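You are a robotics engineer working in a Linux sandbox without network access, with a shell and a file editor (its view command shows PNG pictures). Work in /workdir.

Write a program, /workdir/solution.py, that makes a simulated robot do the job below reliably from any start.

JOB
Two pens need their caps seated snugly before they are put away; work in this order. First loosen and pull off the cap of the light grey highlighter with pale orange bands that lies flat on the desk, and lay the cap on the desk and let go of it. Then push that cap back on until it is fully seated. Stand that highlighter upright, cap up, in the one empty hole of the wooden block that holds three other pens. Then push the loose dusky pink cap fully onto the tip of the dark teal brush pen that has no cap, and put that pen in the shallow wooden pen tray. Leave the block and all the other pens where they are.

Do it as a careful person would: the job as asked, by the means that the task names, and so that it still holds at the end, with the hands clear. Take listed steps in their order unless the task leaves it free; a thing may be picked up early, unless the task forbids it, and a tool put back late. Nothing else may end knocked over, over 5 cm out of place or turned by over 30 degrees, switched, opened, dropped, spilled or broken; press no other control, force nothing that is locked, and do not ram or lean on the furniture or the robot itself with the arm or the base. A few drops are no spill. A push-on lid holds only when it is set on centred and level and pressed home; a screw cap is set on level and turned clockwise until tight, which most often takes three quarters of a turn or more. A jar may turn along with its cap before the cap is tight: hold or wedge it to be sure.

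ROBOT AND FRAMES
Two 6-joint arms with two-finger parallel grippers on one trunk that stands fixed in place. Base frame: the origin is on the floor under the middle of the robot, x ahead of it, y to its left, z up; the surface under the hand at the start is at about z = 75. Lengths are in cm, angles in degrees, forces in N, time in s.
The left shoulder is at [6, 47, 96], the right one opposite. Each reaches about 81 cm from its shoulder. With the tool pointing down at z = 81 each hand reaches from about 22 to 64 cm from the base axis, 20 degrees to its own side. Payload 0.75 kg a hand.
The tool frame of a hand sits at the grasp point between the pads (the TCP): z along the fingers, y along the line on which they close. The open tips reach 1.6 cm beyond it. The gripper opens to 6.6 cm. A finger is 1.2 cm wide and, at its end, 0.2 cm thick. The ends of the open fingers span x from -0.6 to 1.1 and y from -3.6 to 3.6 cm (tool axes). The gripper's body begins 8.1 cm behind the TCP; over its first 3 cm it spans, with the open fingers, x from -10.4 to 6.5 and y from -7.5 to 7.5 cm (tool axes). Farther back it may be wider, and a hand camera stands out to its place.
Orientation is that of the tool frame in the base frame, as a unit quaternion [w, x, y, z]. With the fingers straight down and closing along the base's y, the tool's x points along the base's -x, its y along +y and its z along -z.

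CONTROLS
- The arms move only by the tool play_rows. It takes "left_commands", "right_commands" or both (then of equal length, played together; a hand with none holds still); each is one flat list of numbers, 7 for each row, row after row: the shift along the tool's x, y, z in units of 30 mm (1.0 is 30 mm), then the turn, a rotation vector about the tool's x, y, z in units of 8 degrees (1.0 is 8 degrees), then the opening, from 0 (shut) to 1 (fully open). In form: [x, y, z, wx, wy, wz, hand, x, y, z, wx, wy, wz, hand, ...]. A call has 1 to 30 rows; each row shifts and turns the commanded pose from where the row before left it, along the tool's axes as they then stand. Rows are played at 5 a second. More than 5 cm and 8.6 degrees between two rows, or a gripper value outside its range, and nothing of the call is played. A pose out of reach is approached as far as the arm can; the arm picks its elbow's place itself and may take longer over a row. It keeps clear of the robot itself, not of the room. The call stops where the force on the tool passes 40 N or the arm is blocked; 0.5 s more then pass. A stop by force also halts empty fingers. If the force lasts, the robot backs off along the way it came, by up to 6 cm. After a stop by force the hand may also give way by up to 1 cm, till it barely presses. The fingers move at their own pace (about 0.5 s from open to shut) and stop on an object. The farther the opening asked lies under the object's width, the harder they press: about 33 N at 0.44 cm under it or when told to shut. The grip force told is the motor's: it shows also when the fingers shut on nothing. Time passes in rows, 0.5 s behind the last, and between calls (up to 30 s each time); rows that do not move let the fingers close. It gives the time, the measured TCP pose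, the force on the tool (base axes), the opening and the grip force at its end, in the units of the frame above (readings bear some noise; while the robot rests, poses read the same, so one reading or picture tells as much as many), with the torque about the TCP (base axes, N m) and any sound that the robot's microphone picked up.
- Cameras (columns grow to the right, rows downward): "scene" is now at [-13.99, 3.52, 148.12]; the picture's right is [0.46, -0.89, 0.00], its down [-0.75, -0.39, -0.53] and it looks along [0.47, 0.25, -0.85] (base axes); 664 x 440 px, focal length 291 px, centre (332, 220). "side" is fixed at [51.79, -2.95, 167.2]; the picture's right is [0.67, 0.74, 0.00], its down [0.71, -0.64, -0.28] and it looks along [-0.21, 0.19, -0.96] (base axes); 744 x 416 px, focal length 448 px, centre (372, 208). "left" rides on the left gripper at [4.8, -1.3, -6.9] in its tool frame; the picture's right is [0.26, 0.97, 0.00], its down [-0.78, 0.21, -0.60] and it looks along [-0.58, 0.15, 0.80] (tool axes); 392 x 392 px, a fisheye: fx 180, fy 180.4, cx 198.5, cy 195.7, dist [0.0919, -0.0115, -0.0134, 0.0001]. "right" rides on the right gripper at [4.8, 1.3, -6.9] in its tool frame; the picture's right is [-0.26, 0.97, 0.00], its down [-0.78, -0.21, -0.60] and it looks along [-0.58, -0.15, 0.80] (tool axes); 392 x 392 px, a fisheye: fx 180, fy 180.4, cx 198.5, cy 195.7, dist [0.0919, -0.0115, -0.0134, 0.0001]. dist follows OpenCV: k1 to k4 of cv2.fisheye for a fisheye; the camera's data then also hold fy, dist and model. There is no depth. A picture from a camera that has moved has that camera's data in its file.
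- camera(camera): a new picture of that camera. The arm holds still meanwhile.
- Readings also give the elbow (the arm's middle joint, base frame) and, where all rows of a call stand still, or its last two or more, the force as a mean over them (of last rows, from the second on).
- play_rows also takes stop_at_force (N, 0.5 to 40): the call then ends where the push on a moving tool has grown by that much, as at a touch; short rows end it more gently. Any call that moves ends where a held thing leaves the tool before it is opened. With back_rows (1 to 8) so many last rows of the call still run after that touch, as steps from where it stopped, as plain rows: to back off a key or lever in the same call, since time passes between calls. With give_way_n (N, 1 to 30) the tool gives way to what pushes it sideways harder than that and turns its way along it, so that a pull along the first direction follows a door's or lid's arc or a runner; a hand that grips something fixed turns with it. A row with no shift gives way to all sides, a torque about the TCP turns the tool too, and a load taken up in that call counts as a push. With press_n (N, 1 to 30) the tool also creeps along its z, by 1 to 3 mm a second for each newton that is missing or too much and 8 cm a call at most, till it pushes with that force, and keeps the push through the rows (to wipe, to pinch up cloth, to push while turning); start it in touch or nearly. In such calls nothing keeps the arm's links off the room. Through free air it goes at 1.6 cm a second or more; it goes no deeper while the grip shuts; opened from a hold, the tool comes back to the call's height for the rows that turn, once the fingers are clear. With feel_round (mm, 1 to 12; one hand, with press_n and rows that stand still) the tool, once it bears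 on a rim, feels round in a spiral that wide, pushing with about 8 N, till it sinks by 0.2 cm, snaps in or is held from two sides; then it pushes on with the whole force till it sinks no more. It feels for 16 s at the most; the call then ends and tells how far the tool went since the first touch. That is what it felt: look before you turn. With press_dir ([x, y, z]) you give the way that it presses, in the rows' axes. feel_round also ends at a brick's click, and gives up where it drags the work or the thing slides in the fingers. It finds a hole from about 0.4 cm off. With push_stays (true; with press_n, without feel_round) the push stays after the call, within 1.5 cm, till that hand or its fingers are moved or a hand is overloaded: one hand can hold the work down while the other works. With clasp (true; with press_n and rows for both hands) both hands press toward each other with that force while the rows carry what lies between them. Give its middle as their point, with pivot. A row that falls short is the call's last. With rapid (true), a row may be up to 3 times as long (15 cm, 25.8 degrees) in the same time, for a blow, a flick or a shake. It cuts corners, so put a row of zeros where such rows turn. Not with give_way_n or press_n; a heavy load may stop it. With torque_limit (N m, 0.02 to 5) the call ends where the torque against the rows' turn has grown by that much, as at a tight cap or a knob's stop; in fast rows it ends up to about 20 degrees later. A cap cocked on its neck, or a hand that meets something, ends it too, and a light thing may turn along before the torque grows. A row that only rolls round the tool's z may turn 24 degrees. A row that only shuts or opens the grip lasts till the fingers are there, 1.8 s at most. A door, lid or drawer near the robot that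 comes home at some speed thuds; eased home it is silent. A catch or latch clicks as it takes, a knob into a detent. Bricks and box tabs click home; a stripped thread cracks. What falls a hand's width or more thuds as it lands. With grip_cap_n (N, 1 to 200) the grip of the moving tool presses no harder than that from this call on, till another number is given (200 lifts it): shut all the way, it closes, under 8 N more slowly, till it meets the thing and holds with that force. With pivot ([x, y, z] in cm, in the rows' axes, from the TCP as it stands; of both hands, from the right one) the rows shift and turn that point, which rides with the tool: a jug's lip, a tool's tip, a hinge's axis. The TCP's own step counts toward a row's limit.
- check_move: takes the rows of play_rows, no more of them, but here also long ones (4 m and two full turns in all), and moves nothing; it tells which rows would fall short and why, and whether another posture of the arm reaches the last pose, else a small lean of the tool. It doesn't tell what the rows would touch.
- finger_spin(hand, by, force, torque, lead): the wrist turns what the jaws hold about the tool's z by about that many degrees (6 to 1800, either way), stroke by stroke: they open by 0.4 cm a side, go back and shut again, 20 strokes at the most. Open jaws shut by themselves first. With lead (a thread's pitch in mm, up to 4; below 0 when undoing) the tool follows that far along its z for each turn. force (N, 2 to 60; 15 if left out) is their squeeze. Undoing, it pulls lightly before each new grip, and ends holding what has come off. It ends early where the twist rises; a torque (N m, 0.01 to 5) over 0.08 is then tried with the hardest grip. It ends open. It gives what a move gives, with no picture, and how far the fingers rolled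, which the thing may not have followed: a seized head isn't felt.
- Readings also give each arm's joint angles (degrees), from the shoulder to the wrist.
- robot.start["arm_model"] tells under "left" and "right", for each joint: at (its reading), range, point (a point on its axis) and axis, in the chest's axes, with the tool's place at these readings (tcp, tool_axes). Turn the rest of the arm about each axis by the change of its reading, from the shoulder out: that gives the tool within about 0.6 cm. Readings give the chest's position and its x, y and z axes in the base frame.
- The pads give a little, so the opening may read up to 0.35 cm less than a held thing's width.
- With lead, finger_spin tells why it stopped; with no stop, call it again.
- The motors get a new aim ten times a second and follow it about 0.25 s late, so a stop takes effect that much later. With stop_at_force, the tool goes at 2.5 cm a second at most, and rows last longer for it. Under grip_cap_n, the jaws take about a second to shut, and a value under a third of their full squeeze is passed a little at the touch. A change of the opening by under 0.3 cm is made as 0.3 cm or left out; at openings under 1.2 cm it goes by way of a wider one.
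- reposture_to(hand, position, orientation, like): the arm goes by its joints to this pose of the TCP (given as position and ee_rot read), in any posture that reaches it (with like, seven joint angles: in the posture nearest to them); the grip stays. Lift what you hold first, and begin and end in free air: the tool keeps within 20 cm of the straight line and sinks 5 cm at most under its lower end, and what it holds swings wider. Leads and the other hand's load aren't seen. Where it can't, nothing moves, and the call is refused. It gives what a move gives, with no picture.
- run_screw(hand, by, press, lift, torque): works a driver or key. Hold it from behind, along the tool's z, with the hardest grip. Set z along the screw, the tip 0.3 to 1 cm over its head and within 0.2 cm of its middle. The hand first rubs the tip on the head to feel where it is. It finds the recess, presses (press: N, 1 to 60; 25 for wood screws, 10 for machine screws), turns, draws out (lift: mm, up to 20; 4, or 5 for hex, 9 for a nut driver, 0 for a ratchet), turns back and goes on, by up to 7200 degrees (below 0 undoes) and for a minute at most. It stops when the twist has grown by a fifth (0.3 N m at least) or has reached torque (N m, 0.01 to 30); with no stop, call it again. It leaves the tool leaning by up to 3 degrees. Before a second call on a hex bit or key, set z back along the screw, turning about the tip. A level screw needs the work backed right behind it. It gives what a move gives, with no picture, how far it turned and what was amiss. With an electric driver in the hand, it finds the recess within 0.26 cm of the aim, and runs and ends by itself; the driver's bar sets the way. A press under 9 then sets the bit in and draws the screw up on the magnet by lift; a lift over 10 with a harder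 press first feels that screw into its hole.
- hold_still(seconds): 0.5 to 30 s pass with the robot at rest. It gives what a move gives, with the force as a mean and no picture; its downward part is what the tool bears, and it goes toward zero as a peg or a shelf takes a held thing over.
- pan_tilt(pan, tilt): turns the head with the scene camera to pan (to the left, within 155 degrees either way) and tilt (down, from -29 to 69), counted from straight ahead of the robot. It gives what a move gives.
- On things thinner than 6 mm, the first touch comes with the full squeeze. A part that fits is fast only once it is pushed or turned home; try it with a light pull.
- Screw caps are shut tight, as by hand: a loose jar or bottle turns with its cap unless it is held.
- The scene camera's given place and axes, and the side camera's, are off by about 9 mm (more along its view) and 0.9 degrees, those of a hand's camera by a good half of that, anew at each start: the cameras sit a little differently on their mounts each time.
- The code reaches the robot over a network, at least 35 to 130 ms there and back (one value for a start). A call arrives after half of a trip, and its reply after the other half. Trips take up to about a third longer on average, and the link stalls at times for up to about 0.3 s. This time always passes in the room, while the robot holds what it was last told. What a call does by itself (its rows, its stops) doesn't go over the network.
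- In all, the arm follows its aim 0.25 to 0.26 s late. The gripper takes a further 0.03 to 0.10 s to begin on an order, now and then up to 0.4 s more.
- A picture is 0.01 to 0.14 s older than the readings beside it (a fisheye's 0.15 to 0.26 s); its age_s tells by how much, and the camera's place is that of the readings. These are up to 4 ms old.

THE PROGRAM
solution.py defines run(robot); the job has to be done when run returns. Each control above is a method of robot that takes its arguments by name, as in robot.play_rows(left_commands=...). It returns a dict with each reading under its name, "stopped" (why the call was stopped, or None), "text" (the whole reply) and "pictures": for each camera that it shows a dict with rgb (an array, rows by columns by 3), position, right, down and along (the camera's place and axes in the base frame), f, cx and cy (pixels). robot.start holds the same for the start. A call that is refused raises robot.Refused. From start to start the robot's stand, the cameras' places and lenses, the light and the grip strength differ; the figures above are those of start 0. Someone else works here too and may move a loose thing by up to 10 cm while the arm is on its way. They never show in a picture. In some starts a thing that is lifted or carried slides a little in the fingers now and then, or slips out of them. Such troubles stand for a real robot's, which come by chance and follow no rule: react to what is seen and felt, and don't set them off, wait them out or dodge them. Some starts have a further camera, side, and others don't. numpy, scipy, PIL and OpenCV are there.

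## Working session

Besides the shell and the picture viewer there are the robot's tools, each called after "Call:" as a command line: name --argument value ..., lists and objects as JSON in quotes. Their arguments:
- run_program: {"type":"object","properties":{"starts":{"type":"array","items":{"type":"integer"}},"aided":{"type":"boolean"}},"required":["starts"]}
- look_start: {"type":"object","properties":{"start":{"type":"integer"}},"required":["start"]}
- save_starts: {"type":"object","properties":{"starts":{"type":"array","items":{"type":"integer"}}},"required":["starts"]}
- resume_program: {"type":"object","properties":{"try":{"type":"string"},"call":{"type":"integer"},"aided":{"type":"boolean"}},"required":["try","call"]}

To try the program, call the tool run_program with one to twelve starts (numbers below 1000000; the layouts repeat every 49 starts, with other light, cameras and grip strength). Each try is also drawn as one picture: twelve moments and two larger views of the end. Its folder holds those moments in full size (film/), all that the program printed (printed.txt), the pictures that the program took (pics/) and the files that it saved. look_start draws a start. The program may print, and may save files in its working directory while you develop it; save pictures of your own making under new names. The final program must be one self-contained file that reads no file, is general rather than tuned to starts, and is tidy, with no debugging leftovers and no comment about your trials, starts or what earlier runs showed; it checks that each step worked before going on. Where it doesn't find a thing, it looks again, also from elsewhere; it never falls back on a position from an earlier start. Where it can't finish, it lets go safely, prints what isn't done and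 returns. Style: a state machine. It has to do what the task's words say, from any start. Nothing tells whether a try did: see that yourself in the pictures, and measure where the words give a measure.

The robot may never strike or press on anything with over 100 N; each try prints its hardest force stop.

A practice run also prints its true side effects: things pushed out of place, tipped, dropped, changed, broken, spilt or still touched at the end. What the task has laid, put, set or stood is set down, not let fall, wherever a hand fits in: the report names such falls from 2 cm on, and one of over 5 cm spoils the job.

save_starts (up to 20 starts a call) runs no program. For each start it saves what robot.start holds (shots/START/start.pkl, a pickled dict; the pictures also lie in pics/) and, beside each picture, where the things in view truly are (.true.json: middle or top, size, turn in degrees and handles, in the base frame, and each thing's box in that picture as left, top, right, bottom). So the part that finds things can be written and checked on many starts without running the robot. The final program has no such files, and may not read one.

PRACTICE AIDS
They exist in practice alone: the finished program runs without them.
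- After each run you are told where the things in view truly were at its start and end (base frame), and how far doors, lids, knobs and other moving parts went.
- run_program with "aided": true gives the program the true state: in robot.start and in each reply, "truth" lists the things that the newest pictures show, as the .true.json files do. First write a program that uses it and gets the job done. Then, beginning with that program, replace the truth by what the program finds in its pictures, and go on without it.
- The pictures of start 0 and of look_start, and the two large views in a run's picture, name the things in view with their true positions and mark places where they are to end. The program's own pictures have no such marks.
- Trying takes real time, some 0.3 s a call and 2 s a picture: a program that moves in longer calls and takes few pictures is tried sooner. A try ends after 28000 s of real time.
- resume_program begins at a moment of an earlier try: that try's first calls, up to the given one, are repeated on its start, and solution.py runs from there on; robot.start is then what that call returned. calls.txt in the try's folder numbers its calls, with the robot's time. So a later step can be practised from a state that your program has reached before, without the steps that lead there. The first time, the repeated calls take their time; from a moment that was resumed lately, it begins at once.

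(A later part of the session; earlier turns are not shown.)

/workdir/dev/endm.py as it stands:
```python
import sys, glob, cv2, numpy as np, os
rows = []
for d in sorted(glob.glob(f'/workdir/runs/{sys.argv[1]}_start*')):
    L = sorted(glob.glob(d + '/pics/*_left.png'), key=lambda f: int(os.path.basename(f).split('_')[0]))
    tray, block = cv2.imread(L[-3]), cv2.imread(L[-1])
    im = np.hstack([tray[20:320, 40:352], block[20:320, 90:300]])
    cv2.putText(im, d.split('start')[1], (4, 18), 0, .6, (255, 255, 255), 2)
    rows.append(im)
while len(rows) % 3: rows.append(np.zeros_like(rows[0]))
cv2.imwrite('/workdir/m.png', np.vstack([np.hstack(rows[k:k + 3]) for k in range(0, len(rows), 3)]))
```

Call:
run_program --starts '[1111,2468,3579,6174,9973,12321,45678,98765,204060,333667,606060,812345]'

```text
start 1111: the program ran to its end; ended at 721 s after 365 calls; force stops 0; side effects: none; picture: runs/041_start1111/film.png
truly, at the start (base frame, cm): apricot highlighter middle [54.2, -8.0, 75.6], turned -90.0 degrees; marker stand's hole top [52.0, -0.9, 75.4], turned -90.0 degrees; rose brush pen middle [54.1, 18.0, 75.5], turned -90.0 degrees; pen tray top [33.0, 21.0, 75.5], turned -90.0 degrees; black fineliner cap middle [51.9, 6.9, 87.2], turned 0.0 degrees; sepia fineliner cap middle [51.9, 4.3, 87.2], turned 0.0 degrees; brick pen cap middle [40.0, 19.3, 76.1], turned -90.0 degrees; mist pen cap middle [40.2, 21.3, 76.1], turned -90.0 degrees; cocoa pen cap middle [40.1, 23.4, 76.1], turned -90.0 degrees; sky pen cap middle [40.0, 25.4, 76.1], turned -90.0 degrees; mist brush pen middle [32.7, 21.3, 76.0], turned -90.0 degrees; brick brush pen middle [32.5, 19.3, 76.0], turned -90.0 degrees; cocoa brush pen middle [32.6, 23.4, 76.0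], turned -90.0 degrees; pen tray middle [33.0, 21.0, 75.8], turned -90.0 degrees; plum pen cap middle [40.2, 27.5, 76.1], turned -90.0 degrees; blush highlighter cap middle [51.9, 1.7, 87.2], turned 0.0 degrees
truly, at the end (base frame, cm): apricot highlighter middle [52.3, -1.0, 81.6], turned -85.0 degrees; marker stand's hole top [52.2, -0.9, 75.4], turned -89.0 degrees; rose brush pen middle [33.6, 13.7, 76.1], turned -72.0 degrees; pen tray top [33.0, 21.0, 75.5], turned -90.0 degrees; moss brush pen middle [32.5, 31.6, 76.0], turned -90.0 degrees; coral brush pen middle [32.6, 29.5, 76.0], turned -90.0 degrees; moss pen cap middle [40.0, 31.6, 76.1], turned -90.0 degrees; plum brush pen middle [32.7, 27.5, 76.0], turned -90.0 degrees; coral pen cap middle [40.1, 29.5, 76.1], turned -90.0 degrees; sky brush pen middle [32.5, 25.4, 76.0], turned -90.0 degrees; plum pen cap middle [40.2, 27.5, 76.1], turned -90.0 degrees; cocoa brush pen middle [32.6, 23.4, 76.0], turned -90.0 degrees; sky pen cap middle [40.0, 25.4, 76.1], turned -90.0 degrees; eraser middle [25.0, -23.0, 75.6], turned -90.0 degrees; mist brush pen middle [32.7, 21.3, 76.0], turned -90.0 degrees; cocoa pen cap middle [40.1, 23.4, 76.1], turned -90.0 degrees
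truly, parts that move: print key slides from 0 (shut) to 2 (open) mm: -0 at the start, -0 to -0 on the way, -0 at the end; label printer's power key slides from 0 (shut) to 2 (open) mm: -0 at the start, -0 to -0 on the way, -0 at the end; cassette flap turns from 0 (shut) to 110 (open) degrees: -0 at the start, -0 to -0 on the way, -0 at the end

start 2468: the program ran to its end; ended at 727 s after 326 calls; force stops 0; side effects: none; picture: runs/041_start2468/film.png
truly, at the start (base frame, cm): apricot highlighter middle [54.2, -3.0, 75.6], turned -90.0 degrees; marker stand's hole top [52.0, 4.1, 75.4], turned -90.0 degrees; rose brush pen middle [54.1, 23.0, 75.5], turned -90.0 degrees; pen tray top [33.0, 26.0, 75.5], turned -90.0 degrees; blush highlighter cap middle [51.9, 6.7, 87.2], turned 0.0 degrees; eraser middle [25.0, -18.0, 75.6], turned -90.0 degrees; sepia fineliner cap middle [51.9, 9.3, 87.2], turned 0.0 degrees; rose pen cap middle [35.6, 7.0, 75.6], turned -90.0 degrees; misspelt label middle [49.5, -14.0, 75.0], turned -66.0 degrees; black fineliner cap middle [51.9, 11.9, 87.2], turned 0.0 degrees; plum brush pen middle [32.7, 32.5, 76.0], turned -90.0 degrees; sky brush pen middle [32.5, 30.4, 76.0], turned -90.0 degrees; blush highlighter middle [52.0, 6.7, 81.6], turned 0.0 degrees; coral brush pen middle [32.6, 34.5, 76.0], turned -90.0 degrees; cocoa brush pen middle [32.6, 28.4, 76.0], turned -90.0 degrees; sky pen cap middle [40.0, 30.4, 76.1], turned -90.0 degrees
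truly, at the end (base frame, cm): apricot highlighter middle [52.2, 4.1, 81.6], turned -3.0 degrees; marker stand's hole top [52.1, 4.2, 75.4], turned -90.0 degrees; rose brush pen middle [32.6, 18.2, 76.1], turned 108.0 degrees; pen tray top [33.0, 26.0, 75.5], turned -90.0 degrees; moss brush pen middle [32.5, 36.6, 76.0], turned -90.0 degrees; coral brush pen middle [32.6, 34.5, 76.0], turned -90.0 degrees; plum brush pen middle [32.7, 32.5, 76.0], turned -90.0 degrees; moss pen cap middle [40.0, 36.6, 76.1], turned -90.0 degrees; sky brush pen middle [32.5, 30.4, 76.0], turned -90.0 degrees; coral pen cap middle [40.1, 34.5, 76.1], turned -90.0 degrees; cocoa brush pen middle [32.6, 28.4, 76.0], turned -90.0 degrees; plum pen cap middle [40.2, 32.5, 76.1], turned -90.0 degrees; sky pen cap middle [40.0, 30.4, 76.1], turned -90.0 degrees; mist brush pen middle [32.7, 26.3, 76.0], turned -90.0 degrees; cocoa pen cap middle [40.1, 28.4, 76.1], turned -90.0 degrees; pen tray middle [33.0, 26.0, 75.8], turned -90.0 degrees
truly, parts that move: print key slides from 0 (shut) to 2 (open) mm: -0 at the start, -0 to -0 on the way, -0 at the end; label printer's power key slides from 0 (shut) to 2 (open) mm: -0 at the start, -0 to -0 on the way, -0 at the end; cassette flap turns from 0 (shut) to 110 (open) degrees: -0 at the start, -0 to -0 on the way, -0 at the end

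start 3579: the program ran to its end; ended at 720 s after 336 calls; force stops 0; side effects: none; picture: runs/041_start3579/film.png
truly, at the start (base frame, cm): apricot highlighter middle [54.2, -8.0, 75.6], turned -90.0 degrees; marker stand's hole top [52.0, -0.9, 75.4], turned -90.0 degrees; rose brush pen middle [54.0, 18.0, 75.5], turned -90.0 degrees; pen tray top [33.0, 21.0, 75.5], turned -90.0 degrees; black fineliner cap middle [51.9, 6.9, 87.2], turned 0.0 degrees; sepia fineliner cap middle [51.9, 4.3, 87.2], turned 0.0 degrees; brick brush pen middle [32.5, 19.3, 76.0], turned -90.0 degrees; mist brush pen middle [32.7, 21.3, 76.0], turned -90.0 degrees; blush highlighter cap middle [51.9, 1.7, 87.2], turned 0.0 degrees; cocoa brush pen middle [32.6, 23.4, 76.0], turned -90.0 degrees; pen tray middle [33.0, 21.0, 75.8], turned -90.0 degrees; brick pen cap middle [40.0, 19.3, 76.1], turned -90.0 degrees; sky brush pen middle [32.5, 25.4, 76.0], turned -90.0 degrees; mist pen cap middle [40.2, 21.3, 76.1], turned -90.0 degrees; cocoa pen cap middle [40.1, 23.4, 76.1], turned -90.0 degrees; plum brush pen middle [32.7, 27.5, 76.0], turned -90.0 degrees
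truly, at the end (base frame, cm): apricot highlighter middle [52.5, -0.8, 81.6], turned -9.0 degrees; marker stand's hole top [52.4, -0.9, 75.4], turned -88.0 degrees; rose brush pen middle [33.5, 13.8, 76.1], turned -72.0 degrees; pen tray top [33.0, 21.0, 75.5], turned -90.0 degrees; moss brush pen middle [32.5, 31.6, 76.0], turned -90.0 degrees; coral brush pen middle [32.6, 29.5, 76.0], turned -90.0 degrees; moss pen cap middle [40.0, 31.6, 76.1], turned -90.0 degrees; plum brush pen middle [32.7, 27.5, 76.0], turned -90.0 degrees; coral pen cap middle [40.1, 29.5, 76.1], turned -90.0 degrees; sky brush pen middle [32.5, 25.4, 76.0], turned -90.0 degrees; plum pen cap middle [40.2, 27.5, 76.1], turned -90.0 degrees; cocoa brush pen middle [32.6, 23.4, 76.0], turned -90.0 degrees; sky pen cap middle [40.0, 25.4, 76.1], turned -90.0 degrees; mist brush pen middle [32.7, 21.3, 76.0], turned -90.0 degrees; eraser middle [25.0, -23.0, 75.6], turned -90.0 degrees; cocoa pen cap middle [40.1, 23.4, 76.1], turned -90.0 degrees
truly, parts that move: print key slides from 0 (shut) to 2 (open) mm: -0 at the start, -0 to -0 on the way, -0 at the end; label printer's power key slides from 0 (shut) to 2 (open) mm: -0 at the start, -0 to -0 on the way, -0 at the end; cassette flap turns from 0 (shut) to 110 (open) degrees: -0 at the start, -0 to -0 on the way, -0 at the end

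start 6174: the program ran to its end; ended at 875 s after 451 calls; force stops 0; side effects: none; picture: runs/041_start6174/film.png
truly, at the start (base frame, cm): apricot highlighter middle [54.2, -3.0, 75.6], turned -90.0 degrees; marker stand's hole top [52.0, 4.1, 75.4], turned -90.0 degrees; rose brush pen middle [54.1, 23.0, 75.5], turned -90.0 degrees; pen tray top [33.0, 26.0, 75.5], turned -90.0 degrees; blush highlighter cap middle [51.9, 6.7, 87.2], turned 0.0 degrees; coral pen cap middle [40.1, 34.5, 76.1], turned -90.0 degrees; moss pen cap middle [40.0, 36.6, 76.1], turned -90.0 degrees; plum pen cap middle [40.2, 32.5, 76.1], turned -90.0 degrees; sepia fineliner cap middle [51.9, 9.3, 87.2], turned 0.0 degrees; sky pen cap middle [40.0, 30.4, 76.1], turned -90.0 degrees; cocoa pen cap middle [40.1, 28.4, 76.1], turned -90.0 degrees; coral brush pen middle [32.6, 34.5, 76.0], turned -90.0 degrees; plum brush pen middle [32.7, 32.5, 76.0], turned -90.0 degrees; moss brush pen middle [32.5, 36.6, 76.0], turned -90.0 degrees; sky brush pen middle [32.5, 30.4, 76.0], turned -90.0 degrees; mist pen cap middle [40.2, 26.3, 76.1], turned -90.0 degrees
truly, at the end (base frame, cm): apricot highlighter middle [51.9, 4.1, 81.6], turned -7.0 degrees; marker stand's hole top [51.9, 4.1, 75.4], turned -91.0 degrees; rose brush pen middle [33.6, 18.1, 76.1], turned -108.0 degrees; pen tray top [33.0, 26.0, 75.5], turned -90.0 degrees; moss brush pen middle [32.5, 36.6, 76.0], turned -90.0 degrees; coral brush pen middle [32.6, 34.5, 76.0], turned -90.0 degrees; plum brush pen middle [32.7, 32.5, 76.0], turned -90.0 degrees; sky brush pen middle [32.5, 30.4, 76.0], turned -90.0 degrees; moss pen cap middle [40.0, 36.6, 76.1], turned -90.0 degrees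; coral pen cap middle [40.1, 34.5, 76.1], turned -90.0 degrees; cocoa brush pen middle [32.6, 28.4, 76.0], turned -90.0 degrees; plum pen cap middle [40.2, 32.5, 76.1], turned -90.0 degrees; sky pen cap middle [40.0, 30.4, 76.1], turned -90.0 degrees; mist brush pen middle [32.7, 26.3, 76.0], turned -90.0 degrees; cocoa pen cap middle [40.1, 28.4, 76.1], turned -90.0 degrees; pen tray middle [33.0, 26.0, 75.8], turned -90.0 degrees
truly, parts that move: print key slides from 0 (shut) to 2 (open) mm: -0 at the start, -0 to -0 on the way, -0 at the end; cassette flap turns from 0 (shut) to 110 (open) degrees: -0 at the start, -0 to -0 on the way, -0 at the end; label printer's power key slides from 0 (shut) to 2 (open) mm: -0 at the start, -0 to -0 on the way, -0 at the end

start 9973: the program ran to its end; ended at 643 s after 311 calls; force stops 0; side effects: none; picture: runs/041_start9973/film.png
truly, at the start (base frame, cm): apricot highlighter middle [54.2, -8.0, 75.6], turned -90.0 degrees; marker stand's hole top [52.0, -0.9, 75.4], turned -90.0 degrees; rose brush pen middle [54.1, 18.0, 75.5], turned -90.0 degrees; pen tray top [33.0, 21.0, 75.5], turned -90.0 degrees; blush highlighter cap middle [51.9, 1.7, 87.2], turned 0.0 degrees; sepia fineliner cap middle [51.9, 4.3, 87.2], turned 0.0 degrees; black fineliner cap middle [51.9, 6.9, 87.2], turned 0.0 degrees; rose pen cap middle [35.6, 2.0, 75.6], turned -90.0 degrees; blush highlighter middle [52.0, 1.7, 81.6], turned 0.0 degrees; sepia fineliner middle [52.0, 4.3, 81.6], turned 0.0 degrees; black fineliner middle [52.0, 6.9, 81.6], turned 0.0 degrees; marker stand middle [52.0, 3.0, 77.9], turned -90.0 degrees; brick brush pen middle [32.5, 19.3, 76.0], turned -90.0 degrees; eraser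 middle [25.0, -23.0, 75.6], turned -90.0 degrees; mist brush pen middle [32.7, 21.3, 76.0], turned -90.0 degrees; cocoa brush pen middle [32.6, 23.4, 76.0], turned -90.0 degrees
truly, at the end (base frame, cm): apricot highlighter middle [52.1, -0.9, 81.6], turned 23.0 degrees; marker stand's hole top [52.0, -0.9, 75.4], turned -90.0 degrees; rose brush pen middle [33.4, 13.7, 76.1], turned -72.0 degrees; pen tray top [33.0, 21.0, 75.5], turned -90.0 degrees; moss brush pen middle [32.5, 31.6, 76.0], turned -90.0 degrees; coral brush pen middle [32.6, 29.5, 76.0], turned -90.0 degrees; plum brush pen middle [32.7, 27.5, 76.0], turned -90.0 degrees; moss pen cap middle [40.0, 31.6, 76.1], turned -90.0 degrees; coral pen cap middle [40.1, 29.5, 76.1], turned -90.0 degrees; sky brush pen middle [32.5, 25.4, 76.0], turned -90.0 degrees; plum pen cap middle [40.2, 27.5, 76.1], turned -90.0 degrees; cocoa brush pen middle [32.6, 23.4, 76.0], turned -90.0 degrees; sky pen cap middle [40.0, 25.4, 76.1], turned -90.0 degrees; eraser middle [25.0, -23.0, 75.6], turned -90.0 degrees; mist brush pen middle [32.7, 21.3, 76.0], turned -90.0 degrees; cocoa pen cap middle [40.1, 23.4, 76.1], turned -90.0 degrees
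truly, parts that move: print key slides from 0 (shut) to 2 (open) mm: -0 at the start, -0 to -0 on the way, -0 at the end; label printer's power key slides from 0 (shut) to 2 (open) mm: -0 at the start, -0 to -0 on the way, -0 at the end; cassette flap turns from 0 (shut) to 110 (open) degrees: -0 at the start, -0 to -0 on the way, -0 at the end

start 12321: the program ran to its end; ended at 1187 s after 590 calls; force stops 0; side effects: none; picture: runs/041_start12321/film.png
truly, at the start (base frame, cm): apricot highlighter middle [54.2, -13.0, 75.6], turned -90.0 degrees; marker stand's hole top [52.0, -5.9, 75.4], turned -90.0 degrees; rose brush pen middle [54.0, 13.0, 75.5], turned -90.0 degrees; pen tray top [33.0, 16.0, 75.5], turned -90.0 degrees; brick brush pen middle [32.5, 14.3, 76.0], turned -90.0 degrees; mist brush pen middle [32.7, 16.3, 76.0], turned -90.0 degrees; cocoa brush pen middle [32.6, 18.4, 76.0], turned -90.0 degrees; sky brush pen middle [32.5, 20.4, 76.0], turned -90.0 degrees; pen tray middle [33.0, 16.0, 75.8], turned -90.0 degrees; plum brush pen middle [32.7, 22.5, 76.0], turned -90.0 degrees; brick pen cap middle [40.0, 14.3, 76.1], turned -90.0 degrees; mist pen cap middle [40.2, 16.3, 76.1], turned -90.0 degrees; black fineliner cap middle [51.9, 1.9, 87.2], turned 0.0 degrees; cocoa pen cap middle [40.1, 18.4, 76.1], turned -90.0 degrees; coral brush pen middle [32.6, 24.5, 76.0], turned -90.0 degrees; sky pen cap middle [40.0, 20.4, 76.1], turned -90.0 degrees
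truly, at the end (base frame, cm): apricot highlighter middle [52.1, -6.0, 81.6], turned -89.0 degrees; marker stand's hole top [52.0, -5.9, 75.4], turned -90.0 degrees; rose brush pen middle [32.5, 8.3, 76.1], turned 108.0 degrees; pen tray top [33.0, 16.0, 75.5], turned -90.0 degrees; moss brush pen middle [32.5, 26.6, 76.0], turned -90.0 degrees; eraser middle [25.0, -28.0, 75.6], turned -90.0 degrees; coral brush pen middle [32.6, 24.5, 76.0], turned -90.0 degrees; moss pen cap middle [40.0, 26.6, 76.1], turned -90.0 degrees; plum brush pen middle [32.7, 22.5, 76.0], turned -90.0 degrees; coral pen cap middle [40.1, 24.5, 76.1], turned -90.0 degrees; sky brush pen middle [32.5, 20.4, 76.0], turned -90.0 degrees; plum pen cap middle [40.2, 22.5, 76.1], turned -90.0 degrees; cocoa brush pen middle [32.6, 18.4, 76.0], turned -90.0 degrees; sky pen cap middle [40.0, 20.4, 76.1], turned -90.0 degrees; bookmark ribbon middle [51.9, 36.1, 75.1], its own corners [[55.2, 36.6, 75.6], [55.0, 37.5, 75.6], [48.6, 35.6, 75.0], [48.9, 34.8, 75.0]], 100% lying open; mist brush pen middle [32.7, 16.3, 76.0], turned -90.0 degrees
truly, parts that move: print key slides from 0 (shut) to 2 (open) mm: -0 at the start, -0 to -0 on the way, -0 at the end; label printer's power key slides from 0 (shut) to 2 (open) mm: -0 at the start, -0 to -0 on the way, -0 at the end; cassette flap turns from 0 (shut) to 110 (open) degrees: -0 at the start, -0 to -0 on the way, -0 at the end; binder clip lever turns from 0 (shut) to 67 (open) degrees: 32.9 at the start, 32.9 to 32.9 on the way, 32.9 at the end; planner cover turns from 0 (shut) to 180 (open) degrees: 177.9 at the start, 177.9 to 177.9 on the way, 177.9 at the end
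recap: the highlighter's cap slipped out of the fingers
recap: the highlighter's cap does not go over the tip

start 45678: the program ran to its end; ended at 666 s after 294 calls; force stops 0; side effects: none; picture: runs/041_start45678/film.png
truly, at the start (base frame, cm): apricot highlighter middle [54.2, -13.0, 75.6], turned -90.0 degrees; marker stand's hole top [52.0, -5.9, 75.4], turned -90.0 degrees; rose brush pen middle [54.0, 13.0, 75.5], turned -90.0 degrees; pen tray top [33.0, 16.0, 75.5], turned -90.0 degrees; brick brush pen middle [32.5, 14.3, 76.0], turned -90.0 degrees; mist brush pen middle [32.7, 16.3, 76.0], turned -90.0 degrees; cocoa brush pen middle [32.6, 18.4, 76.0], turned -90.0 degrees; black fineliner cap middle [51.9, 1.9, 87.2], turned 0.0 degrees; pen tray middle [33.0, 16.0, 75.8], turned -90.0 degrees; sky brush pen middle [32.5, 20.4, 76.0], turned -90.0 degrees; brick pen cap middle [40.0, 14.3, 76.1], turned -90.0 degrees; mist pen cap middle [40.2, 16.3, 76.1], turned -90.0 degrees; plum brush pen middle [32.7, 22.5, 76.0], turned -90.0 degrees; cocoa pen cap middle [40.1, 18.4, 76.1], turned -90.0 degrees; sepia fineliner cap middle [51.9, -0.7, 87.2], turned 0.0 degrees; sky pen cap middle [40.0, 20.4, 76.1], turned -90.0 degrees
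truly, at the end (base frame, cm): apricot highlighter middle [52.1, -5.8, 81.6], turned -1.0 degrees; marker stand's hole top [52.0, -5.9, 75.4], turned -90.0 degrees; rose brush pen middle [32.6, 8.1, 76.1], turned 108.0 degrees; pen tray top [33.0, 16.0, 75.5], turned -90.0 degrees; moss brush pen middle [32.5, 26.6, 76.0], turned -90.0 degrees; eraser middle [25.0, -28.0, 75.6], turned -90.0 degrees; coral brush pen middle [32.6, 24.5, 76.0], turned -90.0 degrees; moss pen cap middle [40.0, 26.6, 76.1], turned -90.0 degrees; plum brush pen middle [32.7, 22.5, 76.0], turned -90.0 degrees; coral pen cap middle [40.1, 24.5, 76.1], turned -90.0 degrees; sky brush pen middle [32.5, 20.4, 76.0], turned -90.0 degrees; plum pen cap middle [40.2, 22.5, 76.1], turned -90.0 degrees; bookmark ribbon middle [51.9, 36.1, 75.1], its own corners [[55.2, 36.6, 75.6], [55.0, 37.4, 75.6], [48.6, 35.6, 75.0], [48.9, 34.8, 75.0]], 100% lying open; cocoa brush pen middle [32.6, 18.4, 76.0], turned -90.0 degrees; sky pen cap middle [40.0, 20.4, 76.1], turned -90.0 degrees; cocoa pen cap middle [40.1, 18.4, 76.1], turned -90.0 degrees
truly, parts that move: print key slides from 0 (shut) to 2 (open) mm: -0 at the start, -0 to -0 on the way, -0 at the end; label printer's power key slides from 0 (shut) to 2 (open) mm: -0 at the start, -0 to -0 on the way, -0 at the end; cassette flap turns from 0 (shut) to 110 (open) degrees: -0 at the start, -0 to -0 on the way, -0 at the end

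start 98765: the program ran to its end; ended at 672 s after 323 calls; force stops 0; side effects: none; picture: runs/041_start98765/film.png
truly, at the start (base frame, cm): apricot highlighter middle [54.2, -8.0, 75.6], turned -90.0 degrees; marker stand's hole top [52.0, -0.9, 75.4], turned -90.0 degrees; rose brush pen middle [54.1, 18.0, 75.5], turned -90.0 degrees; pen tray top [33.0, 21.0, 75.5], turned -90.0 degrees; mist pen cap middle [40.2, 21.3, 76.1], turned -90.0 degrees; brick pen cap middle [40.0, 19.3, 76.1], turned -90.0 degrees; cocoa pen cap middle [40.1, 23.4, 76.1], turned -90.0 degrees; mist brush pen middle [32.7, 21.3, 76.0], turned -90.0 degrees; sky pen cap middle [40.0, 25.4, 76.1], turned -90.0 degrees; brick brush pen middle [32.5, 19.3, 76.0], turned -90.0 degrees; cocoa brush pen middle [32.6, 23.4, 76.0], turned -90.0 degrees; pen tray middle [33.0, 21.0, 75.8], turned -90.0 degrees; sky brush pen middle [32.5, 25.4, 76.0], turned -90.0 degrees; plum pen cap middle [40.2, 27.5, 76.1], turned -90.0 degrees; plum brush pen middle [32.7, 27.5, 76.0], turned -90.0 degrees; black fineliner cap middle [51.9, 6.9, 87.2], turned 0.0 degrees
truly, at the end (base frame, cm): apricot highlighter middle [52.4, -0.9, 81.6], turned -10.0 degrees; marker stand's hole top [52.2, -1.0, 75.4], turned -89.0 degrees; rose brush pen middle [33.7, 13.4, 76.1], turned -110.0 degrees; pen tray top [33.0, 21.0, 75.5], turned -90.0 degrees; moss brush pen middle [32.5, 31.6, 76.0], turned -90.0 degrees; coral brush pen middle [32.6, 29.5, 76.0], turned -90.0 degrees; moss pen cap middle [40.0, 31.6, 76.1], turned -90.0 degrees; plum brush pen middle [32.7, 27.5, 76.0], turned -90.0 degrees; coral pen cap middle [40.1, 29.5, 76.1], turned -90.0 degrees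; sky brush pen middle [32.5, 25.4, 76.0], turned -90.0 degrees; plum pen cap middle [40.2, 27.5, 76.1], turned -90.0 degrees; cocoa brush pen middle [32.6, 23.4, 76.0], turned -90.0 degrees; sky pen cap middle [40.0, 25.4, 76.1], turned -90.0 degrees; eraser middle [25.0, -23.0, 75.6], turned -90.0 degrees; mist brush pen middle [32.7, 21.3, 76.0], turned -90.0 degrees; cocoa pen cap middle [40.1, 23.4, 76.1], turned -90.0 degrees
truly, parts that move: print key slides from 0 (shut) to 2 (open) mm: -0 at the start, -0 to -0 on the way, -0 at the end; cassette flap turns from 0 (shut) to 110 (open) degrees: -0 at the start, -0 to -0 on the way, -0 at the end; label printer's power key slides from 0 (shut) to 2 (open) mm: -0 at the start, -0 to -0 on the way, -0 at the end

start 204060: the program ran to its end; ended at 687 s after 317 calls; force stops 0; side effects: none; picture: runs/041_start204060/film.png
truly, at the start (base frame, cm): apricot highlighter middle [54.2, -3.0, 75.6], turned -90.0 degrees; marker stand's hole top [52.0, 4.1, 75.4], turned -90.0 degrees; rose brush pen middle [54.1, 23.0, 75.5], turned -90.0 degrees; pen tray top [33.0, 26.0, 75.5], turned -90.0 degrees; black fineliner cap middle [51.9, 11.9, 87.2], turned 0.0 degrees; brick brush pen middle [32.5, 24.3, 76.0], turned -90.0 degrees; brick pen cap middle [40.0, 24.3, 76.1], turned -90.0 degrees; mist brush pen middle [32.7, 26.3, 76.0], turned -90.0 degrees; mist pen cap middle [40.2, 26.3, 76.1], turned -90.0 degrees; sepia fineliner cap middle [51.9, 9.3, 87.2], turned 0.0 degrees; pen tray middle [33.0, 26.0, 75.8], turned -90.0 degrees; cocoa brush pen middle [32.6, 28.4, 76.0], turned -90.0 degrees; cocoa pen cap middle [40.1, 28.4, 76.1], turned -90.0 degrees; sky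 brush pen middle [32.5, 30.4, 76.0], turned -90.0 degrees; sky pen cap middle [40.0, 30.4, 76.1], turned -90.0 degrees; plum brush pen middle [32.7, 32.5, 76.0], turned -90.0 degrees
truly, at the end (base frame, cm): apricot highlighter middle [52.1, 3.9, 81.6], turned -18.0 degrees; marker stand's hole top [52.0, 3.9, 75.4], turned -90.0 degrees; rose brush pen middle [33.6, 18.9, 76.1], turned -70.0 degrees; pen tray top [33.0, 26.0, 75.5], turned -90.0 degrees; moss brush pen middle [32.5, 36.6, 76.0], turned -90.0 degrees; coral brush pen middle [32.6, 34.5, 76.0], turned -90.0 degrees; plum brush pen middle [32.7, 32.5, 76.0], turned -90.0 degrees; sky brush pen middle [32.5, 30.4, 76.0], turned -90.0 degrees; moss pen cap middle [40.0, 36.6, 76.1], turned -90.0 degrees; coral pen cap middle [40.1, 34.5, 76.1], turned -90.0 degrees; cocoa brush pen middle [32.6, 28.4, 76.0], turned -90.0 degrees; plum pen cap middle [40.2, 32.5, 76.1], turned -90.0 degrees; sky pen cap middle [40.0, 30.4, 76.1], turned -90.0 degrees; mist brush pen middle [32.7, 26.3, 76.0], turned -90.0 degrees; cocoa pen cap middle [40.1, 28.4, 76.1], turned -90.0 degrees; pen tray middle [33.0, 26.0, 75.8], turned -90.0 degrees
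truly, parts that move: print key slides from 0 (shut) to 2 (open) mm: -0 at the start, -0 to -0 on the way, -0 at the end; label printer's power key slides from 0 (shut) to 2 (open) mm: -0 at the start, -0 to -0 on the way, -0 at the end; cassette flap turns from 0 (shut) to 110 (open) degrees: -0 at the start, -0 to -0 on the way, -0 at the end

start 333667: the program ran to its end; ended at 706 s after 328 calls; force stops 0; side effects: none; picture: runs/041_start333667/film.png
truly, at the start (base frame, cm): apricot highlighter middle [54.2, -8.0, 75.6], turned -90.0 degrees; marker stand's hole top [52.0, -0.9, 75.4], turned -90.0 degrees; rose brush pen middle [54.1, 18.0, 75.5], turned -90.0 degrees; pen tray top [33.0, 21.0, 75.5], turned -90.0 degrees; black fineliner cap middle [51.9, 6.9, 87.2], turned 0.0 degrees; cocoa pen cap middle [40.1, 23.4, 76.1], turned -90.0 degrees; sky pen cap middle [40.0, 25.4, 76.1], turned -90.0 degrees; mist pen cap middle [40.2, 21.3, 76.1], turned -90.0 degrees; plum pen cap middle [40.2, 27.5, 76.1], turned -90.0 degrees; brick pen cap middle [40.0, 19.3, 76.1], turned -90.0 degrees; coral pen cap middle [40.1, 29.5, 76.1], turned -90.0 degrees; moss pen cap middle [40.0, 31.6, 76.1], turned -90.0 degrees; sepia fineliner cap middle [51.9, 4.3, 87.2], turned 0.0 degrees; cocoa brush pen middle [32.6, 23.4, 76.0], turned -90.0 degrees; mist brush pen middle [32.7, 21.3, 76.0], turned -90.0 degrees; sky brush pen middle [32.5, 25.4, 76.0], turned -90.0 degrees
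truly, at the end (base frame, cm): apricot highlighter middle [52.1, -1.0, 81.6], turned -8.0 degrees; marker stand's hole top [51.9, -1.0, 75.4], turned -90.0 degrees; rose brush pen middle [33.6, 13.8, 76.1], turned -109.0 degrees; pen tray top [33.0, 21.0, 75.5], turned -90.0 degrees; moss brush pen middle [32.5, 31.6, 76.0], turned -90.0 degrees; coral brush pen middle [32.6, 29.5, 76.0], turned -90.0 degrees; plum brush pen middle [32.7, 27.5, 76.0], turned -90.0 degrees; moss pen cap middle [40.0, 31.6, 76.1], turned -90.0 degrees; coral pen cap middle [40.1, 29.5, 76.1], turned -90.0 degrees; sky brush pen middle [32.5, 25.4, 76.0], turned -90.0 degrees; plum pen cap middle [40.2, 27.5, 76.1], turned -90.0 degrees; cocoa brush pen middle [32.6, 23.4, 76.0], turned -90.0 degrees; sky pen cap middle [40.0, 25.4, 76.1], turned -90.0 degrees; eraser middle [25.0, -23.0, 75.6], turned -90.0 degrees; mist brush pen middle [32.7, 21.3, 76.0], turned -90.0 degrees; cocoa pen cap middle [40.1, 23.4, 76.1], turned -90.0 degrees
truly, parts that move: print key slides from 0 (shut) to 2 (open) mm: -0 at the start, -0 to -0 on the way, -0 at the end; label printer's power key slides from 0 (shut) to 2 (open) mm: -0 at the start, -0 to -0 on the way, -0 at the end; cassette flap turns from 0 (shut) to 110 (open) degrees: -0 at the start, -0 to -0 on the way, -0 at the end

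start 606060: the program ran to its end; ended at 1007 s after 478 calls; force stops 0; side effects: none; picture: runs/041_start606060/film.png
truly, at the start (base frame, cm): apricot highlighter middle [54.2, -8.0, 75.6], turned -90.0 degrees; marker stand's hole top [52.0, -0.9, 75.4], turned -90.0 degrees; rose brush pen middle [54.1, 18.0, 75.5], turned -90.0 degrees; pen tray top [33.0, 21.0, 75.5], turned -90.0 degrees; moss pen cap middle [40.0, 31.6, 76.1], turned -90.0 degrees; coral pen cap middle [40.1, 29.5, 76.1], turned -90.0 degrees; plum pen cap middle [40.2, 27.5, 76.1], turned -90.0 degrees; sky pen cap middle [40.0, 25.4, 76.1], turned -90.0 degrees; cocoa pen cap middle [40.1, 23.4, 76.1], turned -90.0 degrees; mist pen cap middle [40.2, 21.3, 76.1], turned -90.0 degrees; moss brush pen middle [32.5, 31.6, 76.0], turned -90.0 degrees; coral brush pen middle [32.6, 29.5, 76.0], turned -90.0 degrees; plum brush pen middle [32.7, 27.5, 76.0], turned -90.0 degrees; brick pen cap middle [40.0, 19.3, 76.1], turned -90.0 degrees; sky brush pen middle [32.5, 25.4, 76.0], turned -90.0 degrees; bookmark ribbon middle [51.9, 41.1, 75.1], its own corners [[55.2, 41.6, 75.6], [55.0, 42.4, 75.6], [48.6, 40.6, 75.0], [48.9, 39.8, 75.0]], 100% lying open
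truly, at the end (base frame, cm): apricot highlighter middle [52.5, -1.0, 81.6], turned -84.0 degrees; marker stand's hole top [52.4, -1.0, 75.4], turned -88.0 degrees; rose brush pen middle [33.7, 13.2, 76.1], turned -110.0 degrees; pen tray top [33.0, 21.0, 75.5], turned -90.0 degrees; moss brush pen middle [32.5, 31.6, 76.0], turned -90.0 degrees; coral brush pen middle [32.6, 29.5, 76.0], turned -90.0 degrees; moss pen cap middle [40.0, 31.6, 76.1], turned -90.0 degrees; plum brush pen middle [32.7, 27.5, 76.0], turned -90.0 degrees; coral pen cap middle [40.1, 29.5, 76.1], turned -90.0 degrees; sky brush pen middle [32.5, 25.4, 76.0], turned -90.0 degrees; plum pen cap middle [40.2, 27.5, 76.1], turned -90.0 degrees; cocoa brush pen middle [32.6, 23.4, 76.0], turned -90.0 degrees; sky pen cap middle [40.0, 25.4, 76.1], turned -90.0 degrees; eraser middle [25.0, -23.0, 75.6], turned -90.0 degrees; mist brush pen middle [32.7, 21.3, 76.0], turned -90.0 degrees; cocoa pen cap middle [40.1, 23.4, 76.1], turned -90.0 degrees
truly, parts that move: print key slides from 0 (shut) to 2 (open) mm: -0 at the start, -0 to -0 on the way, -0 at the end; label printer's power key slides from 0 (shut) to 2 (open) mm: -0 at the start, -0 to -0 on the way, -0 at the end; cassette flap turns from 0 (shut) to 110 (open) degrees: -0 at the start, -0 to -0 on the way, -0 at the end
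stand: the highlighter does not go into the hole

start 812345: the program ran to its end; ended at 704 s after 313 calls; force stops 0; side effects: none; picture: runs/041_start812345/film.png
truly, at the start (base frame, cm): apricot highlighter middle [54.2, -8.0, 75.6], turned -90.0 degrees; marker stand's hole top [52.0, -0.9, 75.4], turned -90.0 degrees; rose brush pen middle [54.0, 18.0, 75.5], turned -90.0 degrees; pen tray top [33.0, 21.0, 75.5], turned -90.0 degrees; black fineliner cap middle [51.9, 6.9, 87.2], turned 0.0 degrees; brick pen cap middle [40.0, 19.3, 76.1], turned -90.0 degrees; sepia fineliner cap middle [51.9, 4.3, 87.2], turned 0.0 degrees; mist pen cap middle [40.2, 21.3, 76.1], turned -90.0 degrees; brick brush pen middle [32.5, 19.3, 76.0], turned -90.0 degrees; cocoa pen cap middle [40.1, 23.4, 76.1], turned -90.0 degrees; mist brush pen middle [32.7, 21.3, 76.0], turned -90.0 degrees; pen tray middle [33.0, 21.0, 75.8], turned -90.0 degrees; cocoa brush pen middle [32.6, 23.4, 76.0], turned -90.0 degrees; sky pen cap middle [40.0, 25.4, 76.1], turned -90.0 degrees; sky brush pen middle [32.5, 25.4, 76.0], turned -90.0 degrees; blush highlighter cap middle [51.9, 1.7, 87.2], turned 0.0 degrees
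truly, at the end (base frame, cm): apricot highlighter middle [52.6, -0.8, 81.6], turned 19.0 degrees; marker stand's hole top [52.5, -0.9, 75.4], turned -87.0 degrees; rose brush pen middle [33.7, 13.6, 76.1], turned -72.0 degrees; pen tray top [33.0, 21.0, 75.5], turned -90.0 degrees; moss brush pen middle [32.5, 31.6, 76.0], turned -90.0 degrees; coral brush pen middle [32.6, 29.5, 76.0], turned -90.0 degrees; plum brush pen middle [32.7, 27.5, 76.0], turned -90.0 degrees; moss pen cap middle [40.0, 31.6, 76.1], turned -90.0 degrees; coral pen cap middle [40.1, 29.5, 76.1], turned -90.0 degrees; sky brush pen middle [32.5, 25.4, 76.0], turned -90.0 degrees; plum pen cap middle [40.2, 27.5, 76.1], turned -90.0 degrees; cocoa brush pen middle [32.6, 23.4, 76.0], turned -90.0 degrees; sky pen cap middle [40.0, 25.4, 76.1], turned -90.0 degrees; mist brush pen middle [32.7, 21.3, 76.0], turned -90.0 degrees; eraser middle [25.0, -23.0, 75.6], turned -90.0 degrees; cocoa pen cap middle [40.1, 23.4, 76.1], turned -90.0 degrees
truly, parts that move: print key slides from 0 (shut) to 2 (open) mm: -0 at the start, -0 to -0 on the way, -0 at the end; label printer's power key slides from 0 (shut) to 2 (open) mm: -0 at the start, -0 to -0 on the way, -0 at the end; cassette flap turns from 0 (shut) to 110 (open) degrees: -0 at the start, -0 to -0 on the way, -0 at the end
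```

```bash
cd /workdir/dev; export OMP_NUM_THREADS=1; python endm.py 041; cat ../runs/041_start12321/printed.txt; cat ../runs/041_start606060/printed.txt; cat t32.py
```

```text
recap: the highlighter's cap slipped out of the fingers
recap: the highlighter's cap does not go over the tip
stand: the highlighter does not go into the hole
from lib import *
run = sys.argv[1]
C = [l.split() for l in open(f'/workdir/runs/{run}/calls.txt')]
h = [int(c[0]) for c in C if c[-1] == 'hold_still'][0]
cams = [int(c[0]) for c in C if c[-1] == 'camera']
sel = [n for n in cams if n < h][-int(sys.argv[2]):] + [n for n in cams if n > h][:int(sys.argv[3])]
print('recover at', h, sel)
ims = []
for n in sel:
    im = np.ascontiguousarray(picof(run, n)['rgb'][..., ::-1]); im = cv2.resize(im[0:260, 70:330] if im.shape[1] == 392 else im, (390, 390), interpolation=cv2.INTER_CUBIC)
    cv2.putText(im, str(n), (4, 20), 0, .7, (255, 255, 255), 2); ims.append(im)
while len(ims) % 4: ims.append(np.zeros_like(ims[0]))
cv2.imwrite(sys.argv[4], np.vstack([np.hstack(ims[k:k + 4]) for k in range(0, len(ims), 4)]))
```

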